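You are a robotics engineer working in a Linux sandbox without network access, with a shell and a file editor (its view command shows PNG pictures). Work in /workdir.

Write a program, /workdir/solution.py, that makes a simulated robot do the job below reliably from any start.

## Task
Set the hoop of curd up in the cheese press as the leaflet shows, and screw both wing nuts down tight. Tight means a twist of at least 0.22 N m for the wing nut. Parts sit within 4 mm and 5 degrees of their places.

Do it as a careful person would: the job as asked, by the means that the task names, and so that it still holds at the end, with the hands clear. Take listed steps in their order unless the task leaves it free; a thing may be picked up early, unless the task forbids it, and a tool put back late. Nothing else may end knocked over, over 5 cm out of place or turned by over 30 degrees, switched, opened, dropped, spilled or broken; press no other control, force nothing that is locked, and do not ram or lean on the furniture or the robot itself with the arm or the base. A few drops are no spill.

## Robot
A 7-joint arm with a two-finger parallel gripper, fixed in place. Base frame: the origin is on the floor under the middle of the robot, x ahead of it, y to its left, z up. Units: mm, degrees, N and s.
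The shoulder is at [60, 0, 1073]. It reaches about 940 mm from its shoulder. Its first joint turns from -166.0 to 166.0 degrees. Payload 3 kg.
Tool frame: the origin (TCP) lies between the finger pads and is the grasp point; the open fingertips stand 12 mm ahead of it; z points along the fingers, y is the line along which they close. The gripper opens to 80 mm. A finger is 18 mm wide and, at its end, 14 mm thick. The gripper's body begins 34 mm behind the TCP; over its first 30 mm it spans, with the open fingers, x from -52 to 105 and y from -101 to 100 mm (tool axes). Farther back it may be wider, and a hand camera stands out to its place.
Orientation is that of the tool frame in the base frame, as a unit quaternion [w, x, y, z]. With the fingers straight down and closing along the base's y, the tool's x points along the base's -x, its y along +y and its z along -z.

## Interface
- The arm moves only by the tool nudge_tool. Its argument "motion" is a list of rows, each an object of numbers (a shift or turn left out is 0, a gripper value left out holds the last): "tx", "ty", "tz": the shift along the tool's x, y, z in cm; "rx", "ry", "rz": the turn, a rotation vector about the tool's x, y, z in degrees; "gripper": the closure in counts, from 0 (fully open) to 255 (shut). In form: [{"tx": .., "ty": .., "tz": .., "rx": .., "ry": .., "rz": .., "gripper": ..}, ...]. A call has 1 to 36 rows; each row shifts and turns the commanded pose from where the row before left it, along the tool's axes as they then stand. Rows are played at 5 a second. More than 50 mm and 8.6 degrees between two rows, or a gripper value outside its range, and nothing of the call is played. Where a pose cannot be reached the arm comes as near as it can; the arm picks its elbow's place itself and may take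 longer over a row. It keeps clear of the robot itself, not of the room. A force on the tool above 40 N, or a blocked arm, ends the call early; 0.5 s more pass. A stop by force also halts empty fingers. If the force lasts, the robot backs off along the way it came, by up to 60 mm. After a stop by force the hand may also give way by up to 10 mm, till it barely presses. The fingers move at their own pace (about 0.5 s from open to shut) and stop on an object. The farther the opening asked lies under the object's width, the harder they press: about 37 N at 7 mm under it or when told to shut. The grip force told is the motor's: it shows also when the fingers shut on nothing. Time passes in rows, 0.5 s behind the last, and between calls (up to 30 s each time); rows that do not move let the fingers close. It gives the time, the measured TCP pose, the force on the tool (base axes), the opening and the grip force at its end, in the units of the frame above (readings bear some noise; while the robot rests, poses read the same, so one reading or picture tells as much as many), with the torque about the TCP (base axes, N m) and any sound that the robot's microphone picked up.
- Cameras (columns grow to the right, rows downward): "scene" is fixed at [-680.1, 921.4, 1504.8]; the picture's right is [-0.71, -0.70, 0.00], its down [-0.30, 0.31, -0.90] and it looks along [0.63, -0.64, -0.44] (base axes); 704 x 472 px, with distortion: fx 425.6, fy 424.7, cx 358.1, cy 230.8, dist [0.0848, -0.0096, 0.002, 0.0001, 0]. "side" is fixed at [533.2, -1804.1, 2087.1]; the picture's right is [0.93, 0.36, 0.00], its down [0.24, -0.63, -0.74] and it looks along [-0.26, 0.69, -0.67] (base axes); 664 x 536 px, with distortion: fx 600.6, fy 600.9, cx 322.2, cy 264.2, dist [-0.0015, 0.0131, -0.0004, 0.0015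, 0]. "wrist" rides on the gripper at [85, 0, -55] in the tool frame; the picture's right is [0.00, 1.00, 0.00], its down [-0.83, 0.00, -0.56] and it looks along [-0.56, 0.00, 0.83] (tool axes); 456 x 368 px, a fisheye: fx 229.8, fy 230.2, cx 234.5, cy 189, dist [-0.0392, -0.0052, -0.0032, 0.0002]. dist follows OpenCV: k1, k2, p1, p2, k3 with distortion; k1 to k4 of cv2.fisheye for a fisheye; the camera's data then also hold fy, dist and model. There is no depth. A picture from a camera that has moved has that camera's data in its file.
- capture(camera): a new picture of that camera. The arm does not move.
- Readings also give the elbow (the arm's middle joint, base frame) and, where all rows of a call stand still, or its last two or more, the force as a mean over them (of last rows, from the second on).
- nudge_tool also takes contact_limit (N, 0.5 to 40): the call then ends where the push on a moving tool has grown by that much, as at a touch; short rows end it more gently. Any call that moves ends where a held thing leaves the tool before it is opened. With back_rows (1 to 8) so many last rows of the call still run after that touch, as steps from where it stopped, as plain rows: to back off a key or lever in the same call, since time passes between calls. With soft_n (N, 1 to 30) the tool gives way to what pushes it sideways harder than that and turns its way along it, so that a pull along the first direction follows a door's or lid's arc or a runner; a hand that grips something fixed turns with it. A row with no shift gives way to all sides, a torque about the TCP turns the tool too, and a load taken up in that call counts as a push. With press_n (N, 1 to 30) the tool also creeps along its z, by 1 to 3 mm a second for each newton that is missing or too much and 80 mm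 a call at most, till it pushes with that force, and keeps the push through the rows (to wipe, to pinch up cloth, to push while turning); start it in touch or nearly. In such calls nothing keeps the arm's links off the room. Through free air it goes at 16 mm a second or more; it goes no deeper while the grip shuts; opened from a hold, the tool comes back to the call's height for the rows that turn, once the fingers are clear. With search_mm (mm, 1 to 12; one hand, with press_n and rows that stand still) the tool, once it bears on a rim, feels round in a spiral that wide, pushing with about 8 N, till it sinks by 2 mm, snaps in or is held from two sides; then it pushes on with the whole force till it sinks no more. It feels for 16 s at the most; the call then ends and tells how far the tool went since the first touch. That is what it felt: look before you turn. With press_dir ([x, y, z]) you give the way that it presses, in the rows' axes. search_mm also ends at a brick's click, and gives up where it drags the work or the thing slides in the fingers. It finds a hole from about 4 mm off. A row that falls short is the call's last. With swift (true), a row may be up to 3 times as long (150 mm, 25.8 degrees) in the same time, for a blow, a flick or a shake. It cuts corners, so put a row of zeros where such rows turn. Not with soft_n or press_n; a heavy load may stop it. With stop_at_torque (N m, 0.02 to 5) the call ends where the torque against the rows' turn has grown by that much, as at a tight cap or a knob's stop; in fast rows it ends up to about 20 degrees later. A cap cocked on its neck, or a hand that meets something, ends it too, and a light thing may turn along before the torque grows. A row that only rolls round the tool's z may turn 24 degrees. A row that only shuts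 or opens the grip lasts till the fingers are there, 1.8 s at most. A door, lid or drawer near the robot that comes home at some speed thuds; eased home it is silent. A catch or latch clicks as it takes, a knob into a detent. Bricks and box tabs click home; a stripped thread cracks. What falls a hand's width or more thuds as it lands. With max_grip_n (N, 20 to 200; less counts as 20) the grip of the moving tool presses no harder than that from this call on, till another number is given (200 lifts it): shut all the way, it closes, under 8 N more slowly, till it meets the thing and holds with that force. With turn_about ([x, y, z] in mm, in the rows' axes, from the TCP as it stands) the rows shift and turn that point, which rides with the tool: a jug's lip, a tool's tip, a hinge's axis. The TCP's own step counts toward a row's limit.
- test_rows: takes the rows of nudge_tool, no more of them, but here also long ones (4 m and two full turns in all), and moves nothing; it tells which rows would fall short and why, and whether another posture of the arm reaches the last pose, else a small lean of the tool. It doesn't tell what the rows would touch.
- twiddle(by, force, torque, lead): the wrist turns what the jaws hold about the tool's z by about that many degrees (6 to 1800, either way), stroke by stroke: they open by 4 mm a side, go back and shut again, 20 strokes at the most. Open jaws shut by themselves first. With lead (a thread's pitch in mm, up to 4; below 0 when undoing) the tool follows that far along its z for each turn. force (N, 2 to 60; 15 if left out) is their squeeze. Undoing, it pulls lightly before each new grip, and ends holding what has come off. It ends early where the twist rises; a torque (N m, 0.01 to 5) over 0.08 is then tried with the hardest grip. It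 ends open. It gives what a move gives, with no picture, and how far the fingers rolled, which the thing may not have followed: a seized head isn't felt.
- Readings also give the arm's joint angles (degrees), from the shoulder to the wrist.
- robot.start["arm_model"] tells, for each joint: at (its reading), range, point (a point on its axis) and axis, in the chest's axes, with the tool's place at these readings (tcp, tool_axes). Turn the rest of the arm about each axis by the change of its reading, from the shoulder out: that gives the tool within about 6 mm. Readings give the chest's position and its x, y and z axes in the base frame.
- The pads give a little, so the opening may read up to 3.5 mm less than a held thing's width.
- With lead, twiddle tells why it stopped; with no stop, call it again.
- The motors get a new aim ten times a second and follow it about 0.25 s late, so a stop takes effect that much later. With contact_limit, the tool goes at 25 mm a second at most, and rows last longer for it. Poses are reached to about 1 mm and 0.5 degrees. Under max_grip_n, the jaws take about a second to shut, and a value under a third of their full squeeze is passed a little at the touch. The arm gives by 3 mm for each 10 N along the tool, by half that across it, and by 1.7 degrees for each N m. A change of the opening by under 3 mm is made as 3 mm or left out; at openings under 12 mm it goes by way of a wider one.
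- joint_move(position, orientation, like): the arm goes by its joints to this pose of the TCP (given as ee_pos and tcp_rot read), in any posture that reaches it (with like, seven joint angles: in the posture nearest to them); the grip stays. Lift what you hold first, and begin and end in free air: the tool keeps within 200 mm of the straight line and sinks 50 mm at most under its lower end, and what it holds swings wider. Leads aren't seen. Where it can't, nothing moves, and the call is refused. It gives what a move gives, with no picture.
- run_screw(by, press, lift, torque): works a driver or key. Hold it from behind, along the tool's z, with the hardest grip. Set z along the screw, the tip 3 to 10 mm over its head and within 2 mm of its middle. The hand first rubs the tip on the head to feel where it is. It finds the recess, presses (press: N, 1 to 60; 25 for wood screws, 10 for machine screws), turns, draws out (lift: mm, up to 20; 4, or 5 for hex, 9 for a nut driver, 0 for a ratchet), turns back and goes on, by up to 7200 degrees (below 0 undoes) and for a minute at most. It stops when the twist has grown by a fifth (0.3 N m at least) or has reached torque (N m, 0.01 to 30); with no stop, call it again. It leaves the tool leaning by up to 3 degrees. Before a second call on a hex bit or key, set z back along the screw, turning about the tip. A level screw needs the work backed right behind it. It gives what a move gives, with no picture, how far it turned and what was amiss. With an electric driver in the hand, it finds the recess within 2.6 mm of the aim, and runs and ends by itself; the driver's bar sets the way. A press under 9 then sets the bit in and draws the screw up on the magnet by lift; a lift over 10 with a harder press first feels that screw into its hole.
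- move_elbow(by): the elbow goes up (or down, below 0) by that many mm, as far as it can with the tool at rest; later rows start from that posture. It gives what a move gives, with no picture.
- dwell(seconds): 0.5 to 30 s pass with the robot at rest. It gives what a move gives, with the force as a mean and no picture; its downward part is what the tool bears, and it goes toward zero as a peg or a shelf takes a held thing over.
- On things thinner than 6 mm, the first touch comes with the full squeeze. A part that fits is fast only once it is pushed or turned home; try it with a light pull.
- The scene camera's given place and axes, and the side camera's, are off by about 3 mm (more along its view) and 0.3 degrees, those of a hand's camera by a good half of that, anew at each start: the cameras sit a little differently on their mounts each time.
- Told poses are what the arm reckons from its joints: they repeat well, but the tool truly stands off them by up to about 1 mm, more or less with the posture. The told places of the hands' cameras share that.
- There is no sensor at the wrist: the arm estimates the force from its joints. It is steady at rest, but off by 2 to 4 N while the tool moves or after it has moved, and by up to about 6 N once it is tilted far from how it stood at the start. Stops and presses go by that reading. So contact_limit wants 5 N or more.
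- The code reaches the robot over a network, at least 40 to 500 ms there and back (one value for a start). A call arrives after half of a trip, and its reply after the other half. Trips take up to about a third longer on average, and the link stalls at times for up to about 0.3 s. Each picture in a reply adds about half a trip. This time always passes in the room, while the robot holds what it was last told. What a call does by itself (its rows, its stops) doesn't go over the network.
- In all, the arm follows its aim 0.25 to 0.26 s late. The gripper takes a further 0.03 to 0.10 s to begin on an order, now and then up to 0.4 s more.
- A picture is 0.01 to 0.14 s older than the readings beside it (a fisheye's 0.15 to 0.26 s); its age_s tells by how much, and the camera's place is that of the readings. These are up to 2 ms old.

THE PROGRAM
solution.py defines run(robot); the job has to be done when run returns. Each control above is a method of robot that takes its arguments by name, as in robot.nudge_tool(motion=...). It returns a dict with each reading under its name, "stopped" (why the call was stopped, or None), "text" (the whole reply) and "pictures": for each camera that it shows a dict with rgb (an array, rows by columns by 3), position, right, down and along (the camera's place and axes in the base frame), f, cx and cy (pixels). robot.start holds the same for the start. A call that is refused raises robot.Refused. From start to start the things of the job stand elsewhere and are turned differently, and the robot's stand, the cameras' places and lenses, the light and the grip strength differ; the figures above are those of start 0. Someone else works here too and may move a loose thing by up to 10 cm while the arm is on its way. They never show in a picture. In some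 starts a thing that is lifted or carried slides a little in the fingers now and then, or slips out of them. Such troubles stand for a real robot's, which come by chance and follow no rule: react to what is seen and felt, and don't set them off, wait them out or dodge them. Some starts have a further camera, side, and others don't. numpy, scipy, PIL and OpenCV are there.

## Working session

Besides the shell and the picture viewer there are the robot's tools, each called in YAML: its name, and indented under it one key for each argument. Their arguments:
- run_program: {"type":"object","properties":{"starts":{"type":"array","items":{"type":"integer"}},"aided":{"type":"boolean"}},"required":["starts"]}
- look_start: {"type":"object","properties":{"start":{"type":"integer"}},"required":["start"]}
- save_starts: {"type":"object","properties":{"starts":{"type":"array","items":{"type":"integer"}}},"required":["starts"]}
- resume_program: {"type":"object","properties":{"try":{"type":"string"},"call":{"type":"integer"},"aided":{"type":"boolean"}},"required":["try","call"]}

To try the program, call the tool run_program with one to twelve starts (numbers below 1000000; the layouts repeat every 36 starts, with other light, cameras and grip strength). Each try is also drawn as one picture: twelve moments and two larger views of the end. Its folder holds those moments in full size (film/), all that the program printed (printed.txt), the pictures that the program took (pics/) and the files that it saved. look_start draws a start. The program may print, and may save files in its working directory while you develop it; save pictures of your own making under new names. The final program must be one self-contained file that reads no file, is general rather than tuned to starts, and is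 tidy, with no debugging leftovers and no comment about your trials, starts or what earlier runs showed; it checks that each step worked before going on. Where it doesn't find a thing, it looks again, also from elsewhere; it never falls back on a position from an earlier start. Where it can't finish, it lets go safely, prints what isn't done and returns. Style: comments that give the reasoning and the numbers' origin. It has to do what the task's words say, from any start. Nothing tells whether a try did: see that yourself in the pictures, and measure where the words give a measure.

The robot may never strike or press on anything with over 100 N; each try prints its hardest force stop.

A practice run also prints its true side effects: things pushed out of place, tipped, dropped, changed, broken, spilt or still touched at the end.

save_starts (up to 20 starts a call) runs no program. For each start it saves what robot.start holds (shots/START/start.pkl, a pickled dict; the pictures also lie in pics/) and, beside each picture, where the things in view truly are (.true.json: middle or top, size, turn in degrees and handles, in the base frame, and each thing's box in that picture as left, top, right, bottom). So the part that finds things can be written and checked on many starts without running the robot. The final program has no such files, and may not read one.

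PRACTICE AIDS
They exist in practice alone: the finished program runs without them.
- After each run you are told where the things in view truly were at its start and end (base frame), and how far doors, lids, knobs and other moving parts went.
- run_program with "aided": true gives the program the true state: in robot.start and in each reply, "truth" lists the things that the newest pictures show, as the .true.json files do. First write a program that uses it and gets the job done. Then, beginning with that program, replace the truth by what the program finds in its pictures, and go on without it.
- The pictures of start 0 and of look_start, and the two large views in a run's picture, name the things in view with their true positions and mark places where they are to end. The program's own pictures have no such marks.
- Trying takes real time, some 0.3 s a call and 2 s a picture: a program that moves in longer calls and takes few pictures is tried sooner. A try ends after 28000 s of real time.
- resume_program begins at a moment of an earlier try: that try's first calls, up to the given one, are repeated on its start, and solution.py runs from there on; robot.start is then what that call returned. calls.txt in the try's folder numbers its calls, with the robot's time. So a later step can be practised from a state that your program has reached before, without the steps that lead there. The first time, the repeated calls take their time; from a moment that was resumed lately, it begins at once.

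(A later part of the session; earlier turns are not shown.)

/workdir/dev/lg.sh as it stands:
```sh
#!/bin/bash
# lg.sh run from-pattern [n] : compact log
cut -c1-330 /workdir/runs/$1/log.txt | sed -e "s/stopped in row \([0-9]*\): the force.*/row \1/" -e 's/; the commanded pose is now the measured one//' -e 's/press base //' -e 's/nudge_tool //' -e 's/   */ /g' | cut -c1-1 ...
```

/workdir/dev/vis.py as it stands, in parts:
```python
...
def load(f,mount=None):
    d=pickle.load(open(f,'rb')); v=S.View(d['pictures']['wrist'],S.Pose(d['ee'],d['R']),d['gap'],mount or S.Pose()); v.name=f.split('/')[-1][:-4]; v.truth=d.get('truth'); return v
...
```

```bash
cd /workdir; cat src/50_view.py src/58_find.py; cat dev/fake.py dev/t5.py dev/vis.py
```

```text
# ---------------------------------------------------------------- pictures

TABLE = 740.0       # height of the work table; the fit of the board corrects it
# Hue in degrees round the table's white, its spread, and the least saturation, all in log chroma.
COLOURS = {"dark wood": (-26, 12, 0.25), "light wood": (-56, 10, 0.25), "brass": (-73, 10, 0.4), "red": (0, 12, 0.35),
           "blue": (130, 25, 0.3), "mat": (151, 45, 0.08)}


def blur(image, sigma):
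    return cv2.GaussianBlur(np.ascontiguousarray(image, np.float32), (0, 0), sigma)


def ramp(value, zero, one):
    return np.clip((value - zero) / (one - zero), 0, 1)


def sample(image, uv, how=cv2.INTER_LINEAR):
    """The image's values at an array of pixel places; 0 outside."""
    flat = uv.reshape(-1, 2).astype(np.float32)
    flat = np.pad(flat, ((0, 512 - len(flat) % 512), (0, 0))).reshape(-1, 512, 2)
    return cv2.remap(image, flat, None, how).reshape((-1,) + image.shape[2:])[:uv.size // 2].reshape(uv.shape[:-1] + image.shape[2:])


class View:
    """One picture. For the hand's camera, mount is its error on its seat, and tool the hand's pose."""

    def __init__(self, picture, tool=None, gap=OPEN, mount=Pose()):
        self.lens, self.tool, self.gap, self.mount = picture, tool, gap, mount
        axes = np.array([picture["right"], picture["down"], picture["along"]]).T
        self.told = Pose(picture["position"], Rotation.from_matrix(axes).as_matrix())
        self.image = blur(picture["rgb"], 0.6)
        rows, columns = np.indices(self.image.shape[:2])
        self.usable = (np.minimum(np.minimum(rows, rows[::-1]), np.minimum(columns, columns[:, ::-1])) > 3)
        if tool is not None:    # the fisheye's circle, and the hand's body along the lower border
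            off = columns - picture["cx"]
            self.usable &= (np.hypot(off, rows - picture["cy"]) < 0.97 * picture["f"]) \
                & (rows < picture["cy"] + 0.62 * picture["f"] - 0.0011 * off ** 2)
        self.usable = self.usable.astype(np.float32)
        self.hand = [] if tool is None else self.fingers(FINGER_SHADE)
        self.classes = {}

    def fingers(self, kind):
        return [Thing(kind, self.tool @ Pose(R=turn(Z, a)) @ Pose(Y * self.gap / 2)) for a in (0, 180)]

    def bare(self):
        """The same view with nothing hidden by the fingers, to look at the fingers themselves."""
        view = copy.copy(self)
        view.hand = []
        return view

    def without(self, things):
        """The same view with the edges wiped out that the things account for."""
        known = np.zeros(self.usable.shape, np.uint8)
        for thing in things:
            points, normals = self.outline(thing, [], 1.5)
            at, along = self.project(points), normals[:, ::-1] * [1, -1] * max(1, thing.kind.reach / 70)
            cv2.polylines(known, np.round(np.stack([at - along, at + along], 1)).astype(np.int32), False, 1, 3)
        view = copy.copy(self)
        view.slopes = [s * (known == 0)[..., None] for s in self.slopes]
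        view.__dict__.pop("lines", None)
        return view

    @property
    def eye(self):
        return self.told @ self.mount

    def project(self, points):
        x, y, z = np.moveaxis(self.eye.inv() @ points, -1, 0)
        k = self.lens["dist"]
        if self.lens["model"] == "fisheye":
            r = np.hypot(x, y) + 1e-9
            t = np.minimum(np.arctan2(r, z), 1.4)
            gain = t * (1 + k[0] * t ** 2 + k[1] * t ** 4 + k[2] * t ** 6 + k[3] * t ** 8) / r
        else:   # only the coarse search uses fixed cameras, and it needs the first term alone
            z = np.maximum(z, 0.5 * np.hypot(x, y))
            gain = (1 + k[0] * (x * x + y * y) / z ** 2) / z
        return np.stack([self.lens["f"] * gain * x + self.lens["cx"], self.lens["fy"] * gain * y + self.lens["cy"]], -1)

    def frames(self, points):
        return sample(self.usable, self.project(points), cv2.INTER_NEAREST) > 0

    def chroma(self):
        """log R/G, log B/G and log G: light and exposure only add to these."""
        red, green, blue = np.moveaxis(np.log(blur(self.image, 0.8) + 6), -1, 0)
        return np.dstack([red - green, blue - green, green])

    def slopes(self):
        """The colour's change along columns and rows, scaled so that the grain gives about 1."""
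        slopes = [cv2.Scharr(self.image, cv2.CV_32F, *order) for order in ((1, 0), (0, 1))]
        grain = np.percentile(np.sqrt((slopes[0] ** 2 + slopes[1] ** 2).sum(2))[self.usable > 0], 25)
        return [s / max(grain, 0.5 * self.image.mean()) for s in slopes]

    def lines(self):
        """For 8 directions of the normal: how surely an edge of that direction runs through each pixel."""
        du, dv = self.slopes
        uu, uv, vv = (du * du).sum(2), (du * dv).sum(2), (dv * dv).sum(2)
        strength, way = np.sqrt(uu + vv), 0.5 * np.arctan2(2 * uv, uu - vv)
        grid, across = np.dstack(np.indices(uu.shape)[::-1]), np.dstack([np.cos(way), np.sin(way)])
        crest = (strength >= sample(strength, grid + across)) & (strength >= sample(strength, grid - across))
        sure = crest * ramp(strength, 1.8, 5.0)
        maps = [sure * ramp(np.abs(np.cos(way - k * np.pi / 8)), 0.8, 0.95) for k in range(8)]
        return np.array([np.minimum(blur(m, 1.2) * 3.2, 1) for m in maps])

    def likeness(self, colour, white):
        """How well each pixel's hue and saturation fit a colour class."""
        if colour not in self.classes:
            red, blue = np.moveaxis(self.chroma[..., :2] - np.float32(white), -1, 0)
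            saturation = np.hypot(red, blue)
            if colour == "plain":
                self.classes[colour] = ramp(saturation, 0.33, 0.2) * (1 - self.likeness("mat", white))
            else:
                hue, spread, least = COLOURS[colour]
                off = (np.degrees(np.arctan2(blue, red)) - hue + 180) % 360 - 180
                self.classes[colour] = ramp(np.abs(off), 1.6 * spread, 0.8 * spread) * ramp(saturation, 0.6 * least, least)
        return self.classes[colour]

    def outline(self, thing, others, pixels=3.0):
        """The thing's edges that show, every few pixels: points, and unit normals in the picture."""
        eye = self.eye.p
        step = pixels * min(norm(thing.middle - eye), 450) / self.lens["f"] * max(1, thing.kind.reach / 70)
        points, tangents, lifted = (np.vstack(column) for column in
                                    zip(*(s.edges(thing.pose.inv() @ eye, step) for s in thing.kind.solids)))
        shown = self.shows(thing.pose @ lifted, [thing] + others)
        points, tangents = thing.pose @ points[shown], tangents[shown] @ thing.pose.R.T
        along = unit(self.project(points + 0.1 * tangents) - self.project(points))
        return points, along[:, ::-1] * [1, -1]

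    def shows(self, points, things):
        shown = self.frames(points)
        for thing in things + self.hand:
            if shown.any():
                shown[shown] = ~thing.hides(self.eye.p, points[shown])
        return shown

    def mask(self, things, grow=0):
        """The pixels that the things cover, each of their pieces taken as convex."""
        mask = np.zeros(self.usable.shape, np.uint8)
        for thing in things:
            for piece in thing.kind.pieces:
                points = thing.pose @ piece
                points = points[(points - self.eye.p) @ self.eye.axis > 10]
                if len(points) > 2:
                    cv2.fillConvexPoly(mask, cv2.convexHull(np.round(self.project(points) * 8).astype(np.int32)), 1, shift=3)
        return cv2.dilate(mask, np.ones((2 * grow + 1,) * 2, np.uint8)).astype(np.float32)

    def flow(self, points, centre):
        """Pixels that each point moves per mm of shift and per degree of turn about the centre."""
        at = self.project(points)
        shift = np.stack([self.project(points + 0.05 * e) - at for e in (X, Y, Z)], -1) / 0.05
        return at, np.concatenate([shift, np.radians(np.cross((points - centre)[:, None], shift))], -1)

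    def crossings(self, at, normals, span):
        """Edges of the picture along each normal: their offsets in pixels, and how sure each is."""
        offsets = np.arange(-span - 0.5, span + 0.51, 0.5)
        du, dv = (sample(s, at[:, None] + offsets[:, None] * normals[:, None], cv2.INTER_CUBIC) for s in self.slopes)
        nu, nv = normals.T[..., None, None]
        across, along = (np.linalg.norm(v, axis=2) for v in (du * nu + dv * nv, du * nv - dv * nu))
        before, here, after = across[:, :-2], across[:, 1:-1], across[:, 2:]
        crest = (here > before) & (here >= after)
        exact = offsets[1:-1] + 0.25 * crest * (after - before) / np.maximum(2 * here - before - after, 1e-6)
        return exact, crest * ramp(here, 1.5, 6.0) * ramp(along[:, 1:-1] / (here + 1e-6), 0.8, 0.4)


def guess_board(views):
    """A coarse pose of the board, as a teal oblong of its size on white; None if too little of one shows."""
    cell = 10.0
    axis = np.arange(-1200, 1200, cell)
    grid = np.dstack([*np.meshgrid(axis, axis), np.full((len(axis),) * 2, TABLE + BOARD_THICK)])
    within = np.hypot(grid[..., 0], grid[..., 1]) < 1150
    evidence = np.zeros(within.shape, np.float32)
    for view in views:
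        shown = view.frames(grid) & within
        if view.tool is not None:
            shown &= view.project(grid)[..., 1] < view.lens["cy"] + 0.25 * view.lens["f"]    # above the fingers
        if shown.sum() < 500:
            continue
        red, blue, light = np.moveaxis(sample(view.chroma, view.project(grid)), -1, 0)
        warmth = red - blue
        pale = shown & (warmth < 0.3)
        pale &= light > np.percentile(light[pale], 80) if pale.any() else False
        if not pale.any():
            continue
        # The mat is about 0.17 cooler and 0.8 darker than the white top.
        cooler, darker = np.median(warmth[pale]) - warmth, np.median(light[pale]) - light
        mat = ramp(cooler, 0.04, 0.12) * ramp(darker, 0.2, 0.45) * ramp(darker, 2.0, 1.5)
        evidence += shown * (1.0 if view.tool is not None else 0.4) * (1.35 * mat - 0.35 - 0.65 * ramp(darker, 0.4, 0.2))
    u, v = np.mgrid[-42:43, -42:43][::-1] * cell
    best = []
    for yaw in range(0, 180, 3):
        local = np.abs(np.dstack([u, v, 0 * u]) @ turn(Z, yaw))
        outside = np.maximum(local[..., 0] - 330, local[..., 1] - 150)
        match = cv2.filter2D(evidence, -1, ((outside < -8) - 1.5 * ((outside > 4) & (outside < 45))).astype(np.float32))
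        best.append((match.max(), yaw, grid.reshape(-1, 3)[match.argmax()]))
    score, yaw, middle = max(best, key=lambda b: b[0])
    if score < 250:     # in cells: an eighth of the mat
        return None
    return Pose(middle, turn(Z, yaw + 180 * (turn(Z, yaw)[:, 1] @ middle < 0)))     # its y points away from the robot


# ---------------------------------------------------------------- finding the parts

SURE, LIKELY = 0.5, 0.2     # scores of Finder.judge: true parts get 0.4 to 0.85, clutter seldom over 0.3


def grid(*spans):
    """Rows of all combinations of the values in the spans."""
    return np.array(np.meshgrid(*spans, indexing="ij"), float).reshape(len(spans), -1).T


def steps(reach, step):
    return np.arange(-int(reach / step), int(reach / step) + 1) * step


def nearest(thing, pose):
    """Of the poses in which a part looks as it does, the one nearest to the given pose."""
    alike = []
    for end in [Pose()] + [Pose(Z * thing.kind.height, spin(0, 180))] * (thing.kind in (SPRING, COLLAR, BAR)):
        about_axis = twist((thing.pose @ end).R.T @ pose.R)
        alike.append(thing.pose @ end @ Pose(R=spin(2, 180 * round(about_axis / 180) if thing.kind in (BAR, NUT) else about_axis)))
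    return min(alike, key=lambda p: norm(p.gap_to(pose)[3:]))


class Finder:
    """Finds loose parts on and round the board."""

    CELL = 2.5      # mm per cell of the map that colours are gathered in

    def __init__(self, board, views):
        self.board = board
        mat = board.pose @ grid(steps(300, 10), steps(120, 10), [0])
        seen = np.vstack([sample(v.chroma, v.project(mat[v.shows(mat, [])])) for v in views])
        warmth = seen[:, 0] - seen[:, 1]
        low, high = np.percentile(warmth, [10, 55])     # wood is warmer than the mat, the cup cooler
        self.white = np.median(seen[(warmth > low) & (warmth < high), :2], 0) + [0.11, -0.06]

    def ground(self, points):
        """Height of the board or the table under the points."""
        q = self.board.pose.inv() @ points
        return self.board.pose.p[2] - BOARD_THICK * ((np.abs(q[..., 0]) > 330) | (np.abs(q[..., 1]) > 150))

    def lay(self, kind, R, place):
        """The part, turned by R, at rest with its middle over the place; it leans if the board's edge is under it."""
        def heights(R):
            points = place + (kind.skin - kind.middle) @ R.T
            ground = self.ground(points)
            return points[:, 2] - ground, ground > self.board.pose.p[2] - 1

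        local = self.board.pose.inv() @ place
        outward = self.board.pose.R @ (np.sign(local) * [abs(local[0]) > 330, abs(local[1]) > 150, 0])
        room, over_board = heights(R)
        if outward.any() and over_board.any() and not (kind is SPRING and R[2, 2] > 0.9):
            for _ in range(20):
                if not over_board.any() or over_board.all() or room[over_board].min() >= room[~over_board].min() - 0.3:
                    break
                R = turn(np.cross(Z, outward), 1.5) @ R
                room, over_board = heights(R)
        on_peg = kind is COLLAR and min(norm(local[:2] - peg) for peg in PEGS[:2]) < 9
        return Thing(kind, Pose(place - R @ kind.middle + Z * (12.0 * on_peg - room.min()), R))

    def on_table(self, points):
        """The top ends 50 mm before the board and 70 mm beside it; the leaflet closes off the back."""
        x, y, _ = np.moveaxis(self.board.pose.inv() @ points, -1, 0)
        return (np.abs(x) < 396) & (y > -196) & (y < np.where((x > -280) & (x < 195), 175, 290))

    def spots(self, kind, views, others):
        """Places where the kind's colour gathers, the likeliest first, and how far off they may be."""
        cell = 60.0 if kind in (PAN, HOOP) else self.CELL      # white on white: try everywhere
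        xs, ys = steps(420, cell), steps(260, cell) + 40
        cells = (self.board.pose @ grid(xs, ys, [0])).reshape(len(xs), len(ys), 3)
        cells[..., 2] = self.ground(cells) + min(kind.height / 2, 45 if kind is HOOP else 20)
        if cell != self.CELL:
            return cells[self.on_table(cells)], 0.6 * cell
        votes, counts = np.zeros((2,) + cells.shape[:2], np.float32)
        for view in views:
            at = view.project(cells)
            like = sample(view.likeness(kind.colour, self.white), at)
            if kind is NUT:     # on the white top it shows only by its shading
                light = np.clip(sample(view.chroma, at)[..., 2] * 45, 0, 255).astype(np.uint8)
                like = like * ramp(cv2.absdiff(light, cv2.medianBlur(light, 17)) / 45, 0.04, 0.2)
            if kind is FOLLOWER:    # the board's narrow rim is of the same wood
                like = cv2.morphologyEx(like, cv2.MORPH_OPEN, np.ones((9, 9)))
            weight = sample(view.usable * (1 - view.mask(others + view.hand + [Thing(PEG_SET, self.board.pose)] * (kind is NUT), 2)), at) \
                * (300 / np.linalg.norm(cells - view.eye.p, axis=2)) ** 4
            votes, counts = votes + like * weight, counts + weight
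        votes, size = self.on_table(cells) * votes / (counts + 0.05), (14 if kind is NUT else kind.radius) / cell
        score = blur(votes, 0.5 * size) - 0.7 * blur(votes, 1.3 * size)
        peaks = (score == cv2.dilate(score, np.ones((int(size) * 2 + 1,) * 2))) & (score > max(0.015, 0.1 * score.max()))
        return cells[peaks][np.argsort(-score[peaks])], 6 + 0.35 * kind.radius

    def judge(self, views, thing, others):
        """From 0 to 1: how well edges and colour bear the thing out."""
        kind, (edges, count) = thing.kind, agreement(views, thing, others)
        some = slice(None, None, len(kind.skin) // 250 + 1)
        normals = kind.normals[some] @ thing.pose.R.T
        points = thing.pose @ kind.skin[some] + 0.6 * normals
        inside = shown = whole = spill = 1e-6
        for view in views:
            like, mask = view.likeness(kind.colour, self.white), view.mask([thing])
            pixels = np.maximum((unit(view.eye.p - points) * normals).sum(1), 0) * view.bare().shows(points, [thing])
            pixels *= (mask * view.usable).sum() / (pixels.sum() + 1e-6)    # of the picture, for each point
            whole += pixels.sum()
            pixels *= view.shows(points, others)
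            inside, shown = inside + pixels @ sample(like, view.project(points)), shown + pixels.sum()
            if kind.colour != "plain":      # the colour has to end where the part does
                round_it = view.mask([thing], int(1 + 1200 / norm(thing.middle - view.eye.p))) - mask
                spill += (like * round_it * view.usable * (1 - view.mask(others + view.hand, 1))).sum()
        colour = ramp(inside / (shown + spill), 0.1, 0.5 if kind.colour == "plain" else 0.9)
        return edges * (0.4 + 0.6 * colour) * ramp(count, 5, 25) * ramp(shown / whole, 0.1, 0.5 if kind is NUT else 0.2)

    def refine(self, views, thing, others, spans=(3.0, 1.5)):
        """Fit a resting part. It is held level unless it may lean on the board's edge, where a slim one would topple."""
        ground = self.ground(thing.pose @ (thing.kind.skin * [1.05, 1.05, 1]))
        height, tilt = 0.4, 3.0 if thing.kind is NUT and thing.tilt > 45 else 0.1
        if np.ptp(ground) > 1 and (thing.tilt > 1 or thing.kind.radius > 30):
            height, tilt = 3.0, 5.0
        fit(views, [Mover([thing], (5, 5, height, tilt, tilt, 8))], others, spans)

    def guesses(self, kind, place, views, others, reach):
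        """(score, turn, place, views) for the ways to lie that meet most edges within reach of a place."""
        views = sorted((v for v in views if v.shows(place[None], others)[0] or len(views) == 1 and v.frames(place)),
                       key=lambda v: norm(place - v.eye.p))[:2]
        step = max(1.5, reach / 13)
        moves = grid(steps(reach, step), steps(reach, step), [0], [0], [0], steps(6, 3) if kind.radius > 60 else [0])
        guesses = []
        for tilt, period, roll in kind.rests if views else ():
            found = []
            for yaw in range(0, period or 1, 15):
                R = turn(Z, yaw) @ turn(X, tilt) @ turn(Z, roll)
                thing = self.lay(kind, R, place)
                things = [thing]
                if kind.radius > 30 and not period and np.ptp(self.ground(place + grid(*[[-70, 70]] * 2, [0]))) > 1:
                    # Near the board's edge it may as well stand level on the board or on the table.
                    things += [Thing(kind, Pose(level(place) + Z * (self.board.pose.p[2] - drop))) for drop in (0, BOARD_THICK)]
                for thing in things:
                    move, score = slide(views, Mover([thing], 1), moves, others)
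                    found.append((score, turn(Z, move[5]) @ R, place + move[:3], views))
            guesses += sorted(found, key=lambda f: -f[0])[:3]
        return guesses

    def confirm(self, kind, guesses, others):
        """The guesses' best pose after fitting, and its score."""
        fitted = [(0.0, 0.0, None)]
        for score, R, place, views in guesses:
            if score > 0.7 * max(g[0] for g in guesses):
                move, _ = slide(views, Mover([self.lay(kind, R, place)], 1), grid(*[steps(9, 1.5)] * 2, *[[0]] * 4), others)
                thing = self.lay(kind, R, place + move[:3])
                self.refine(views, thing, others)
                if self.on_table(thing.middle) and not any(thing.overlaps(o) for o in others):
                    # Of two poses that fit alike the one that explains more wins: so the block's socket counts.
                    score = self.judge(views, thing, others)
                    fitted.append(((score - LIKELY) * np.sqrt(agreement(views, thing, others)[1]), score, thing))
        return max(fitted, key=lambda f: f[0])[1:]

    def search(self, kind, count, views, others, around=None):
        """Up to count (score, part) of a kind that aren't among the others; with around, within 150 mm of there."""
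        spots, reach = self.spots(kind, views, others)
        if around is not None:
            spots = [around] + [p for p in spots if norm(level(p - around)) < 150]
        if kind is NUT:     # its faint edges would lose against those of its neighbours
            views = [v.without(others + [self.board]) for v in views]
        guesses = (self.guesses(kind, p, views, others, reach + 4 * (kind is NUT)) for p in spots)
        if kind in (PAN, HOOP):
            guesses = sorted(guesses, key=lambda gs: -max([g[0] for g in gs], default=0))
        found = []
        for group in itertools.islice(guesses, count + 4):
            found = sorted(found + [self.confirm(kind, group, others)], key=lambda f: -f[0])
            found = [f for i, f in enumerate(found) if f[0] > LIKELY and all(norm(f[1].middle - g[1].middle) > 15 for g in found[:i])]
            if sum(score > SURE for score, _ in found) >= count:
                break
        return found[:count]
# kinematic stand-in with the truth as vision: tests the planning on a layout.  fake.py N [N...]
from vis import *
class Fake:
    class Refused(Exception): pass
    def __init__(s,n):
        s.start=world.start(n); a=S.Arm(s); s.chain=a.chain; s.T=a.tool; s.q=a.q; s.gap=80; s.t=0; s.tq=0
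    def rep(s,stop=None):
        x,y,z,w=S.Rotation.from_matrix(s.T.R).as_quat()
        return {'ee_pos':s.T.p,'tcp_rot':[w,x,y,z],'joint angles':s.q,'finger_gap':s.gap,'wrist_force':[0,0,0],'ft_torque':[0,0,s.tq],'stopped':stop,'text':'','time_s':round(s.t,1),'grasp_force':0}
    def nudge_tool(s,motion,**k):
        assert 0<len(motion)<=36
        for r in motion:
            p=np.array([r.get(c,0)*10 for c in('tx','ty','tz')]);v=np.array([r.get(c,0) for c in('rx','ry','rz')]); assert S.norm(p)<=50 and (S.norm(v)<=8.6 or S.norm(v[:2])<1e-6),(p,v)
            s.T=s.T@S.Pose(p,S.from_rotvec(v)); q=s.chain.follow(s.q,s.T); assert q is not None,('unreachable',s.q); s.q=q; s.t+=.2
            if 'gripper' in r: s.gap=80*(1-r['gripper']/255) if r['gripper']<255 else s.width(); s.t+=.4
            s.tq=0
            if k.get('stop_at_torque') and abs(v[2])<3: s.tq=.5; return s.rep('torque')
        s.t+=.7
        return s.rep()
    def joint_move(s,position,orientation,like):
        s.q=np.array(like); s.T=s.chain.forward(s.q)[0]; s.t+=4; s.log.append('JM'); return s.rep()
    def dwell(s,seconds): s.t+=seconds; return s.rep()
def test(n):
    r=Fake(n); job=S.Job(r); sc=job.scene; b,P=world.layout(S,n); r.log=[]
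    for t in P:
        if t.kind is S.NUT and t.tilt>50:
            m=t.middle; R=t.pose.R@S.turn(S.Z,-15); t.pose=S.Pose(m-R@t.kind.middle,R)
    def begin():
        sc.board=b; sc.base=[t for t in P if t.kind is S.BASE][0]; sc.finder=S.Finder.__new__(S.Finder); sc.finder.board=b
        assert len(sc.overview())==3; sc.loose=[t for t in P if t is not sc.base]
        for t in sc.loose:
            if t.tilt<1 or t.tilt>50: t.pose=sc.finder.lay(t.kind,t.pose.R if t.tilt>50 or t.kind in(S.NUT,S.BAR) else np.eye(3),t.middle).pose
    sc.begin=begin; sc.look=lambda:types.SimpleNamespace(tool=job.arm.tool,hand=[]); sc.relocate=lambda t,v:t; sc.sight_press=lambda *a:True
    sc.sight_held=lambda v,h:(S.Thing(h.kind,v.tool@h.pose),1); sc.sight_seated=lambda v,t:1
    def fail(): raise SystemError
    sc.survey=fail; last=[0]; d0=job.decide
    def decide(*a):
        t0=time.time(); c=d0(*a); g=c[1][0]; last[0]=g.width; lean=S.angle(c[1][3].axis,-S.Z); dt=time.time()-t0
        tag=f"{c[0].kind.name.split()[-1][:4]}{'' if c[0].tilt<45 else '_L'}{'' if c[2].in_press else '>MAT'}:{lean:.0f}/{S.angle(g.tool.axis,-S.Z):.0f}"+(f'[{dt:.0f}s]' if dt>2.5 else '')
        if (lean>13 or dt>2.5 or not c[2].in_press) and tag not in r.log[-1:]: r.log.append(tag)
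        return c
    job.decide=decide; r.width=lambda:last[0] if not any(t.kind is S.NUT and S.norm(t.pose.p-r.T.p)<30 for t in sc.stack) else 19
    t0=time.time(); res='ok'
    try: job.work(); job.stand_clear()
    except SystemError: res='FAILED'
    except AssertionError as e: import traceback; res=f"ASSERT {e} {len(sc.stack)} {[f.name for f in traceback.extract_tb(e.__traceback__)]}"
    print(n,res,f'sim{r.t:.0f} cpu{time.time()-t0:.0f}',' '.join(r.log),flush=True)
for n in sys.argv[1:]: test(int(n))
from vis import *
n=int(sys.argv[1]); K=getattr(S,sys.argv[2])
b,P=world.layout(S,n); chain=S.Chain(world.start(n)); F=S.Finder.__new__(S.Finder); F.board=b
for t in P:
    if t.kind is K:
          th=F.lay(t.kind,t.pose.R,t.middle); print(n,'at',b.pose.inv()@th.middle,'x',b.pose.R.T@th.pose.R[:,0],'shoulder',b.pose.inv()@chain.shoulder)
          room=S.Room(chain,b,[x for x in P if x.kind is S.BASE]+[th]); rest=S.Room(chain,b,[x for x in P if x.kind is S.BASE]); out=[]
          for g in S.grips(K):
            tool=th.pose@g.tool; R=tool.R
            if R[2,2]<-.4 and abs(R[2,1])<.36 and chain.reaches(tool):
                c=[room.clear([tool,tool+bk*55],S.Body(g.width+gap)) for gap in (17,9,5) for bk in (-tool.axis,S.Z)]
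                out.append((round(float(max(c)),1),np.round(c,1).tolist(),g.width,round(g.cost,1),round(S.angle(tool.axis,-S.Z)),len(chain.postures(tool)),len(room.postures(tool)),round(chain.stretch(tool))))
          for o in sorted(out,key=lambda o:-o[0])[:9]: print('   ',o)
import sys,time,glob,pickle,os; sys.path[:0]=['/workdir','/workdir/dev']
import numpy as np, cv2, types
np.set_printoptions(precision=2,suppress=True,linewidth=200)
S=types.ModuleType('S'); exec(compile(''.join(open(f).read() for f in sorted(glob.glob('/workdir/src/*.py'))),'src','exec'),S.__dict__)
import world
def load(f,mount=None):
    d=pickle.load(open(f,'rb')); v=S.View(d['pictures']['wrist'],S.Pose(d['ee'],d['R']),d['gap'],mount or S.Pose()); v.name=f.split('/')[-1][:-4]; v.truth=d.get('truth'); return v
def truths(v): return [world.convert(S,t) for t in v.truth if t['name'] in world.NAMES]
def draw(v,things,others=(),size=300,whole=False,dots=True,pad=8):
    pts=np.vstack([v.project((v.bare() if t.kind is S.FINGER else v).outline(t,[o for o in list(things)+list(others) if o is not t],2.0)[0]) for t in things])
    if whole or not len(pts): c=np.array([228,184]);h=228
    else: c=((pts.min(0)+pts.max(0))/2).astype(int); h=int(max(np.ptp(pts,axis=0))/2+pad)
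    z=size/(2*h); M=np.array([[z,0,-(c[0]-h)*z],[0,z,-(c[1]-h)*z]])
    im=cv2.warpAffine(np.ascontiguousarray(v.lens['rgb'][...,::-1]),M,(size,size),flags=cv2.INTER_CUBIC)
    for u in (pts@M[:,:2].T+M[:,2]) if dots else []: cv2.circle(im,(int(u[0]*8),int(u[1]*8)),6,(0,255,0),-1,cv2.LINE_AA,3)
    return im
def label(im,s): cv2.putText(im,s,(3,12),0,.42,(0,0,0),3); cv2.putText(im,s,(3,12),0,.42,(0,255,255),1); return im
def sheet(ims,name='a',w=6):
    ims=list(ims)
    while len(ims)%w: ims.append(ims[0]*0)
    cv2.imwrite(f'/workdir/view/{name}.png',np.vstack([np.hstack(ims[i:i+w]) for i in range(0,len(ims),w)]))
def mvec(m): return np.r_[m.p,S.rotvec(m.R)]
def mounter(p=None,spread=(1.5,1.5,2,.25,.25,.25)): return S.Mover([S.Thing(S.FINGER,p or S.Pose())],spread,centre=np.zeros(3))
KINDS={k.name:k for k in (S.BASE,S.PAN,S.CUP,S.HOOP,S.FOLLOWER,S.BLOCK,S.BAR,S.SPRING,S.COLLAR,S.NUT,S.BOARD)}
def undump(d): return d and S.Thing(KINDS[d[0]],S.Pose(d[1],d[2]))
def look(run,n):
    """(view, scene, held) of a logged look"""
    d=pickle.load(open(f'/workdir/runs/{run}/L{n:04d}.pkl' if isinstance(n,int) else n,'rb')); st=d['state']
    lens=dict(d['lens'],rgb=cv2.imdecode(d['png'],1)); v=S.View(lens,S.Pose(d['ee'],d['R']),d['gap'],S.Pose(*st['mount'])); v.truth=d['truth']; v.caller=d['caller']; v.q=d['q']; v.name=f'{run[-2:]}:{n if isinstance(n,int) else int(n[-8:-4])}'
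    sc=S.Scene.__new__(S.Scene); sc.board,sc.base=undump(st['board']),undump(st['base']); sc.stack=[undump(t) for t in st['stack']]; sc.loose=[undump(t) for t in st['loose']]; sc.mount=v.mount
    sc.finder=S.Finder.__new__(S.Finder); sc.finder.board=sc.board; sc.finder.white=white(run,sc.board)
    return v,sc,undump(d['held'])
_W={}
def white(run,board):
    if run not in _W:
        ds=[pickle.load(open(f,'rb')) for f in sorted(glob.glob(f'/workdir/runs/{run}/L*.pkl'))[:4]]
        b=undump(ds[-1]['state']['board'])
        _W[run]=S.Finder(b,[S.View(dict(d['lens'],rgb=cv2.imdecode(d['png'],1)),S.Pose(d['ee'],d['R']),d['gap']) for d in ds[:3]]).white
    return _W[run]
def looks(run,caller=None):
    for f in sorted(glob.glob(f'/workdir/runs/{run}/L*.pkl')):
        if caller is None or pickle.load(open(f,'rb'))['caller']==caller: yield look(run,f)
```

```bash
cd /workdir; dev/lg.sh 018_start56 "done pusher" 50; echo ------; dev/lg.sh 018_start72 "done pusher" 32
```

```text
[ 123 167.9] put_in ==== done pusher block 
[ 123 167.9] decide cross bar tilt0 at[ 40.2 -99.7 8.7] lean0 pitch0 cost0.0 gap47 press=True steps1 
[ 127 172.8] relocate cross bar tilt0.0/0 err[-0.6 -0.1 -0.3] dyaw-0.4 moved 2.1 
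[ 132 180.0] pick gap 29.5 F[ 0.4 0.2 -0.2] 
[ 139 188.2] sight_held score 0.79 cross bar tilt0.4/0 err[-1.7 -0. -0.9] dyaw-0.5 slid [-0.4 0.8 0.1 -0.1 -0.2 0.2] 
[ 139 188.2] sight_press True tilt0.0/0 err[-0.6 1.2 -0.2] dyaw-0.5 
[ 146 195.4] {'contact_limit': 6} STOP row 9
[ 147 196.7] {'contact_limit': 6} STOP row 4
[ 148 198.0] {'contact_limit': 6} STOP row 3
[ 148 198.0] lower False off [ 0.3 -0.8 50.9 -0.1 -0.2 -0.1] F[0.2 0.3 1.1] gap 29.5 q[ 8. 22. 29. 107. -14. 54. -92.] 
[ 156 205.8] sight_held score 0.79 cross bar tilt5.1/5 err[-1.4 -0.4 -0.6] dyaw-0.7 slid [1.4 0. 7.3 0.2 4.9 0. ] 
[ 156 205.8] sight_press False tilt0.0/3 err[-13.6 37.2 -5.3] dyaw-14.5 
[ 156 205.8] put_in TROUBLE the press isn't where it was
[ 157 210.7] {'contact_limit': 6} STOP row 16
[ 171 227.8] sight_press True tilt0.0/3 err[ 6.8 1.1 -5.4] dyaw0.5 
[ 171 227.8] survey 
 cross bar tilt43.8/62 err[ 35.3 91.4 -86.1] dyaw28.6
 spring tilt86.4/0 err[ 2.9 1.1 -6.5]
 spring tilt0.0/0 err[ 0.7 -1.6 -0.4]
 collar tilt0.0/0 err[ 0.4 -1.2 -0.6]
 collar tilt0.0/0 err[ 0.7 -1.2 -0.7]
 wing nut tilt0.0/0 err[ 0.1 -2.1 -0.9] dyaw-0.8
 wing nut tilt0.0/0 err[ 0.5 -2.7 -0.7] dyaw0.9 cpu3.5
[ 171 227.8] decide TROUBLE no way to grip the cross bar
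[ 171 227.8] pick TROUBLE no way to grip the cross bar
[ 171 227.8] put_in TROUBLE no way to grip the cross bar
[ 184 244.4] sight_press True tilt0.0/3 err[ 6.3 0.9 -5.3] dyaw0.4 
[ 184 244.4] survey 
 cross bar tilt44.1/62 err[ 35.3 93.9 -88.1] dyaw27.8
 spring tilt85.0/0 err[ 3. 2. -6.8]
 spring tilt0.0/0 err[ 0.1 -1.7 -0.3]
 collar tilt0.0/0 err[ 0.7 -1.1 -0.6]
 collar tilt0.0/0 err[ 0.3 -1. -0.4]
 wing nut tilt0.0/0 err[ 0.6 -2.7 -0.6] dyaw-0.0
 wing nut tilt0.0/0 err[-0.2 -2. -0.7] dyaw-2.2 cpu2.9
[ 184 244.4] decide TROUBLE no way to grip the cross bar
[ 184 244.4] pick TROUBLE no way to grip the cross bar
[ 184 244.4] put_in TROUBLE no way to grip the cross bar
[ 197 260.4] sight_press True tilt0.0/3 err[ 7. 0.6 -5.4] dyaw0.5 
[ 197 260.4] survey 
 cross bar tilt43.3/62 err[ 39.3 96.4 -92.4] dyaw29.1
 spring tilt86.1/0 err[ 2.9 1.3 -6.5]
 spring tilt0.0/0 err[ 0. -1.8 -0.3]
 collar tilt0.0/0 err[ 0.2 -1.1 -0.4]
 collar tilt0.0/0 err[ 0.6 -1.3 -0.5]
 wing nut tilt0.0/0 err[-0.1 -2.2 -0.7] dyaw-1.8
 wing nut tilt0.0/0 err[ 0.6 -2.7 -0.6] dyaw0.6 cpu2.8
[ 197 260.4] decide TROUBLE no way to grip the cross bar
[ 197 260.4] pick TROUBLE no way to grip the cross bar
[ 197 260.4] put_in TROUBLE no way to grip the cross bar
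------
[ 133 177.1] put_in ==== done pusher block 
[ 133 177.1] decide cross bar tilt0 at[ 40.2 -100.1 8.8] lean0 pitch0 cost0.0 gap47 press=True steps1 
[ 137 182.9] relocate cross bar tilt0.0/0 err[ 2.2 0.2 -0. ] dyaw-0.1 moved 1.3 
[ 142 189.9] pick gap 29.4 F[-0.2 -0.7 -1.8] 
[ 149 198.3] sight_held score 0.75 cross bar tilt0.6/0 err[1.9 0.2 0.3] dyaw-0.5 slid [-0.8 -1.2 -0.1 0. -0.5 -0.3] 
[ 149 198.3] sight_press True tilt0.0/0 err[ 1.4 1. -0.3] dyaw-0.1 
[ 156 207.8] {'contact_limit': 6} STOP row 18
[ 157 209.0] {'contact_limit': 6} STOP row 3
[ 158 210.2] {'contact_limit': 6} STOP row 3
[ 158 210.2] lower False off [-0.3 0.9 26.7 0.4 -0.2 -0.3] F[-0.1 -1. 0.2] gap 29.4 q[ 15. 24. 36. 110. -18. 51. -75.] 
[ 166 218.8] sight_held score 0.79 cross bar tilt0.1/0 err[ 1.9 -0.2 0.1] dyaw-0.2 slid [ 0.2 -0.1 -0.1 0. -0.2 -0.1] 
[ 166 218.8] sight_press True tilt0.0/0 err[ 1.7 1.5 -0.3] dyaw-0.3 
[ 173 229.5] lower True off [-0.5 -1. 0.5 -0.2 0.1 0.1] F[0.5 0.2 0. ] gap 29.4 q[ 16. 26. 34. 111. -21. 49. -73.] 
[ 178 234.0] sight_press True tilt0.0/0 err[ 1.6 1.1 -0.2] dyaw-0.2 
[ 178 234.0] sight_seated score 0.66 cross bar tilt0.3/0 err[ 2.1 -0.6 -0.9] dyaw-0.0 in press [ 0. 0.8 153.5] 
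[ 178 234.0] put_in ==== done cross bar 
[ 178 234.0] decide spring tilt0 at[246.6 -43.5 14.9] lean0 pitch0 cost0.0 gap35 press=True steps1 
[ 182 239.9] relocate spring tilt0.0/0 err[ 2.6 -0.7 -0.1] moved 3.0 
[ 187 247.1] pick gap 18.2 F[ 0.1 0.3 -0.9] 
[ 190 251.7] sight_held score 0.28 spring tilt0.1/0 err[ 2.2 -0.8 -2.1] slid [ 0. -1.6 1.7 -0.1 -0. -0. ] 
[ 190 251.7] sight_press True tilt0.0/0 err[ 1.7 1. -0.4] dyaw-0.0 
[ 194 256.4] {'contact_limit': 6} STOP row 7
[ 195 259.8] lower True off [ 0.6 -0.5 0.9 -0.2 -0. 0. ] F[ 0.1 -5.1 1.4] gap 18.2 q[ 24. 28. 38. 106. -21. 54. -63.] 
[ 200 264.3] sight_press True tilt0.0/0 err[ 1.6 0.9 -0.3] dyaw-0.0 
[ 200 264.3] sight_seated score 0.56 spring tilt0.9/0 err[ 3.1 -0.6 -0.9] in press [ 81.1 0.1 170.5] 
[ 200 264.3] put_in ==== done spring 
[ 200 264.3] decide spring tilt0 at[112.7 130.1 15.3] lean20 pitch20 cost1.6 gap35 press=True steps1 cpu1.8
[ 204 272.2] relocate spring tilt0.0/0 err[ 0.7 -0.3 0.1] moved 2.0 
[ 208 278.4] pick gap 17.4 F[-1.2 1.4 -1.4] cpu1.9
[ 211 282.6] sight_held score 0.56 spring tilt0.1/0 err[ 0.3 -0. -2. ] slid [-0.5 -0.2 1.3 -0. -0. -0. ] 
[ 211 282.6] sight_press True tilt0.0/0 err[ 0.7 0.6 -0. ] dyaw0.2 
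[ 218 292.0] lower True off [-0. -0.4 1.1 -0.2 0.1 -0. ] F[-0.5 -2.2 -2.5] gap 17.4 q[ 28. 33. 21. 90. -16. 80. -6.] 
```

```bash
cd /workdir; ls dev; cat dev/build.py; grep -l "MODEL" dev/*.py; ls runs | tail -30; ls runs/018_start72 | head -20 | tr '\n' ' '; sed -n 130,136p runs/018_start72/calls.txt | cut -c1-200; python3 - <<'E'
import pickle
d=pickle.load(open('/workdir/runs/018_start72/L0149.pkl','rb'))
for t in d['truth']: print(t)
E
```

```text
build.py
cam.py
exp1.py
exp2.py
exp3.py
exp4.py
exp5.py
fake.py
feas.py
lg.sh
lib0.py
log.py
m1.py
m2.py
m3.py
m4.py
m5.py
m6.py
m7.py
meas.py
nulls.py
par0.pkl
par1.pkl
sheet.py
t1.py
t2.py
t3.py
t4.py
t5.py
t6.py
t7.py
t8.py
t9.py
truth.py
vis.py
world.py
import sys,glob,pickle
"""build.py [extra files...] : concatenates src/*.py (+ extras) into solution.py"""
s=''.join(open(f).read() for f in sorted(glob.glob('/workdir/src/*.py')))
for f in sys.argv[1:]:
    t=open(f).read()
    if 'MODEL' in t and 'MODEL=' not in s: s+='\nMODEL='+repr(pickle.load(open('/workdir/shots/0/start.pkl','rb'))['arm_model'])+'\n'
    s+=t
open('/workdir/solution.py','w').write(s)
dev/build.py
dev/exp1.py
dev/exp2.py
dev/exp3.py
dev/exp4.py
013_start60
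013_start64
013_start69
014_start36
014_start37
014_start40
014_start41
015_start36
015_start37
015_start40
015_start41
016_start36
016_start37
016_start39
016_start40
016_start41
016_start48
017_start36
017_start37
017_start39
017_start40
017_start41
018_start38
018_start47
018_start56
018_start57
018_start63
018_start64
018_start69
018_start72
L0004.pkl L0008.pkl L0012.pkl L0016.pkl L0023.pkl L0035.pkl L0039.pkl L0050.pkl L0062.pkl L0066.pkl L0074.pkl L0086.pkl L0090.pkl L0098.pkl L0109.pkl L0113.pkl L0121.pkl L0133.pkl L0137.pkl L0146.pkl 130 174.2 s nudge_tool
131 176.0 s nudge_tool
132 177.1 s dwell
133 177.2 s capture
134 178.6 s nudge_tool
135 181.8 s nudge_tool
136 182.9 s dwell
{'name': 'press base', 'centre': [449.0, 484.0, 862.0], 'size': [210.0, 124.0, 220.0], 'yaw': -45.0, 'tilt': 0, 'foot_top_z': [752.0, 972.0]}
{'name': 'drip pan', 'centre': [450.0, 484.0, 785.0], 'size': [114.0, 114.0, 17.0], 'yaw': -45.0, 'tilt': 0, 'foot_top_z': [777.0, 794.0], 'handles': [[489.0, 446.0, 790.0]]}
{'name': 'drain cup', 'centre': [450.0, 484.0, 795.0], 'size': [98.0, 98.0, 28.0], 'yaw': -28.0, 'tilt': 0, 'foot_top_z': [781.0, 809.0], 'handles': [[492.0, 462.0, 803.0]]}
{'name': 'cheese hoop', 'centre': [451.0, 484.0, 831.0], 'size': [89.0, 89.0, 90.0], 'yaw': 126.0, 'tilt': 0, 'foot_top_z': [786.0, 876.0], 'handles': [[425.0, 519.0, 866.0]]}
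{'name': 'follower disc', 'centre': [451.0, 484.0, 866.0], 'size': [81.0, 81.0, 40.0], 'yaw': -75.0, 'tilt': 0, 'foot_top_z': [846.0, 886.0], 'handles': [[451.0, 484.0, 874.0]]}
{'name': 'pusher block', 'centre': [451.0, 483.0, 888.0], 'size': [44.0, 44.0, 36.0], 'yaw': 116.0, 'tilt': 0, 'foot_top_z': [870.0, 906.0]}
{'name': 'cross bar', 'centre': [449.0, 486.0, 989.0], 'size': [200.0, 30.0, 18.0], 'yaw': -44.0, 'tilt': 0, 'foot_top_z': [980.0, 998.0]}
{'name': 'press spring', 'centre': [593.0, 467.0, 767.0], 'size': [18.0, 18.0, 30.0], 'yaw': 100.0, 'tilt': 0, 'foot_top_z': [752.0, 782.0]}
{'name': 'brass collar', 'centre': [502.0, 325.0, 768.0], 'size': [24.0, 24.0, 8.0], 'yaw': -45.0, 'tilt': 0, 'foot_top_z': [764.0, 772.0]}
{'name': 'press spring', 'centre': [565.0, 251.0, 767.0], 'size': [18.0, 18.0, 30.0], 'yaw': -48.0, 'tilt': 0, 'foot_top_z': [752.0, 782.0]}
{'name': 'brass collar', 'centre': [541.0, 286.0, 768.0], 'size': [24.0, 24.0, 8.0], 'yaw': -45.0, 'tilt': 0, 'foot_top_z': [764.0, 772.0]}
{'name': 'wing nut', 'centre': [767.0, 289.0, 752.0], 'size': [47.0, 20.0, 23.0], 'yaw': 159.0, 'tilt': 0, 'foot_top_z': [740.0, 763.0]}
{'name': 'wing nut', 'centre': [624.0, 147.0, 752.0], 'size': [47.0, 20.0, 23.0], 'yaw': 88.0, 'tilt': 0, 'foot_top_z': [740.0, 763.0]}
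{'name': 'parts board', 'centre': [421.0, 456.0, 755.0], 'size': [660.0, 300.0, 30.0], 'yaw': -45.0, 'tilt': 0, 'foot_top_z': [740.0, 770.0]}
{'name': 'leaflet', 'centre': [579.0, 681.0, 873.0], 'size': [420.0, 193.0, 265.0], 'yaw': -42.0, 'tilt': 0, 'foot_top_z': [740.0, 1005.0]}
{'name': 'lamp chimney', 'centre': [470.0, 506.0, 601.0], 'size': [58.0, 58.0, 140.0], 'yaw': -45.0, 'tilt': 0, 'foot_top_z': [531.0, 671.0]}
```

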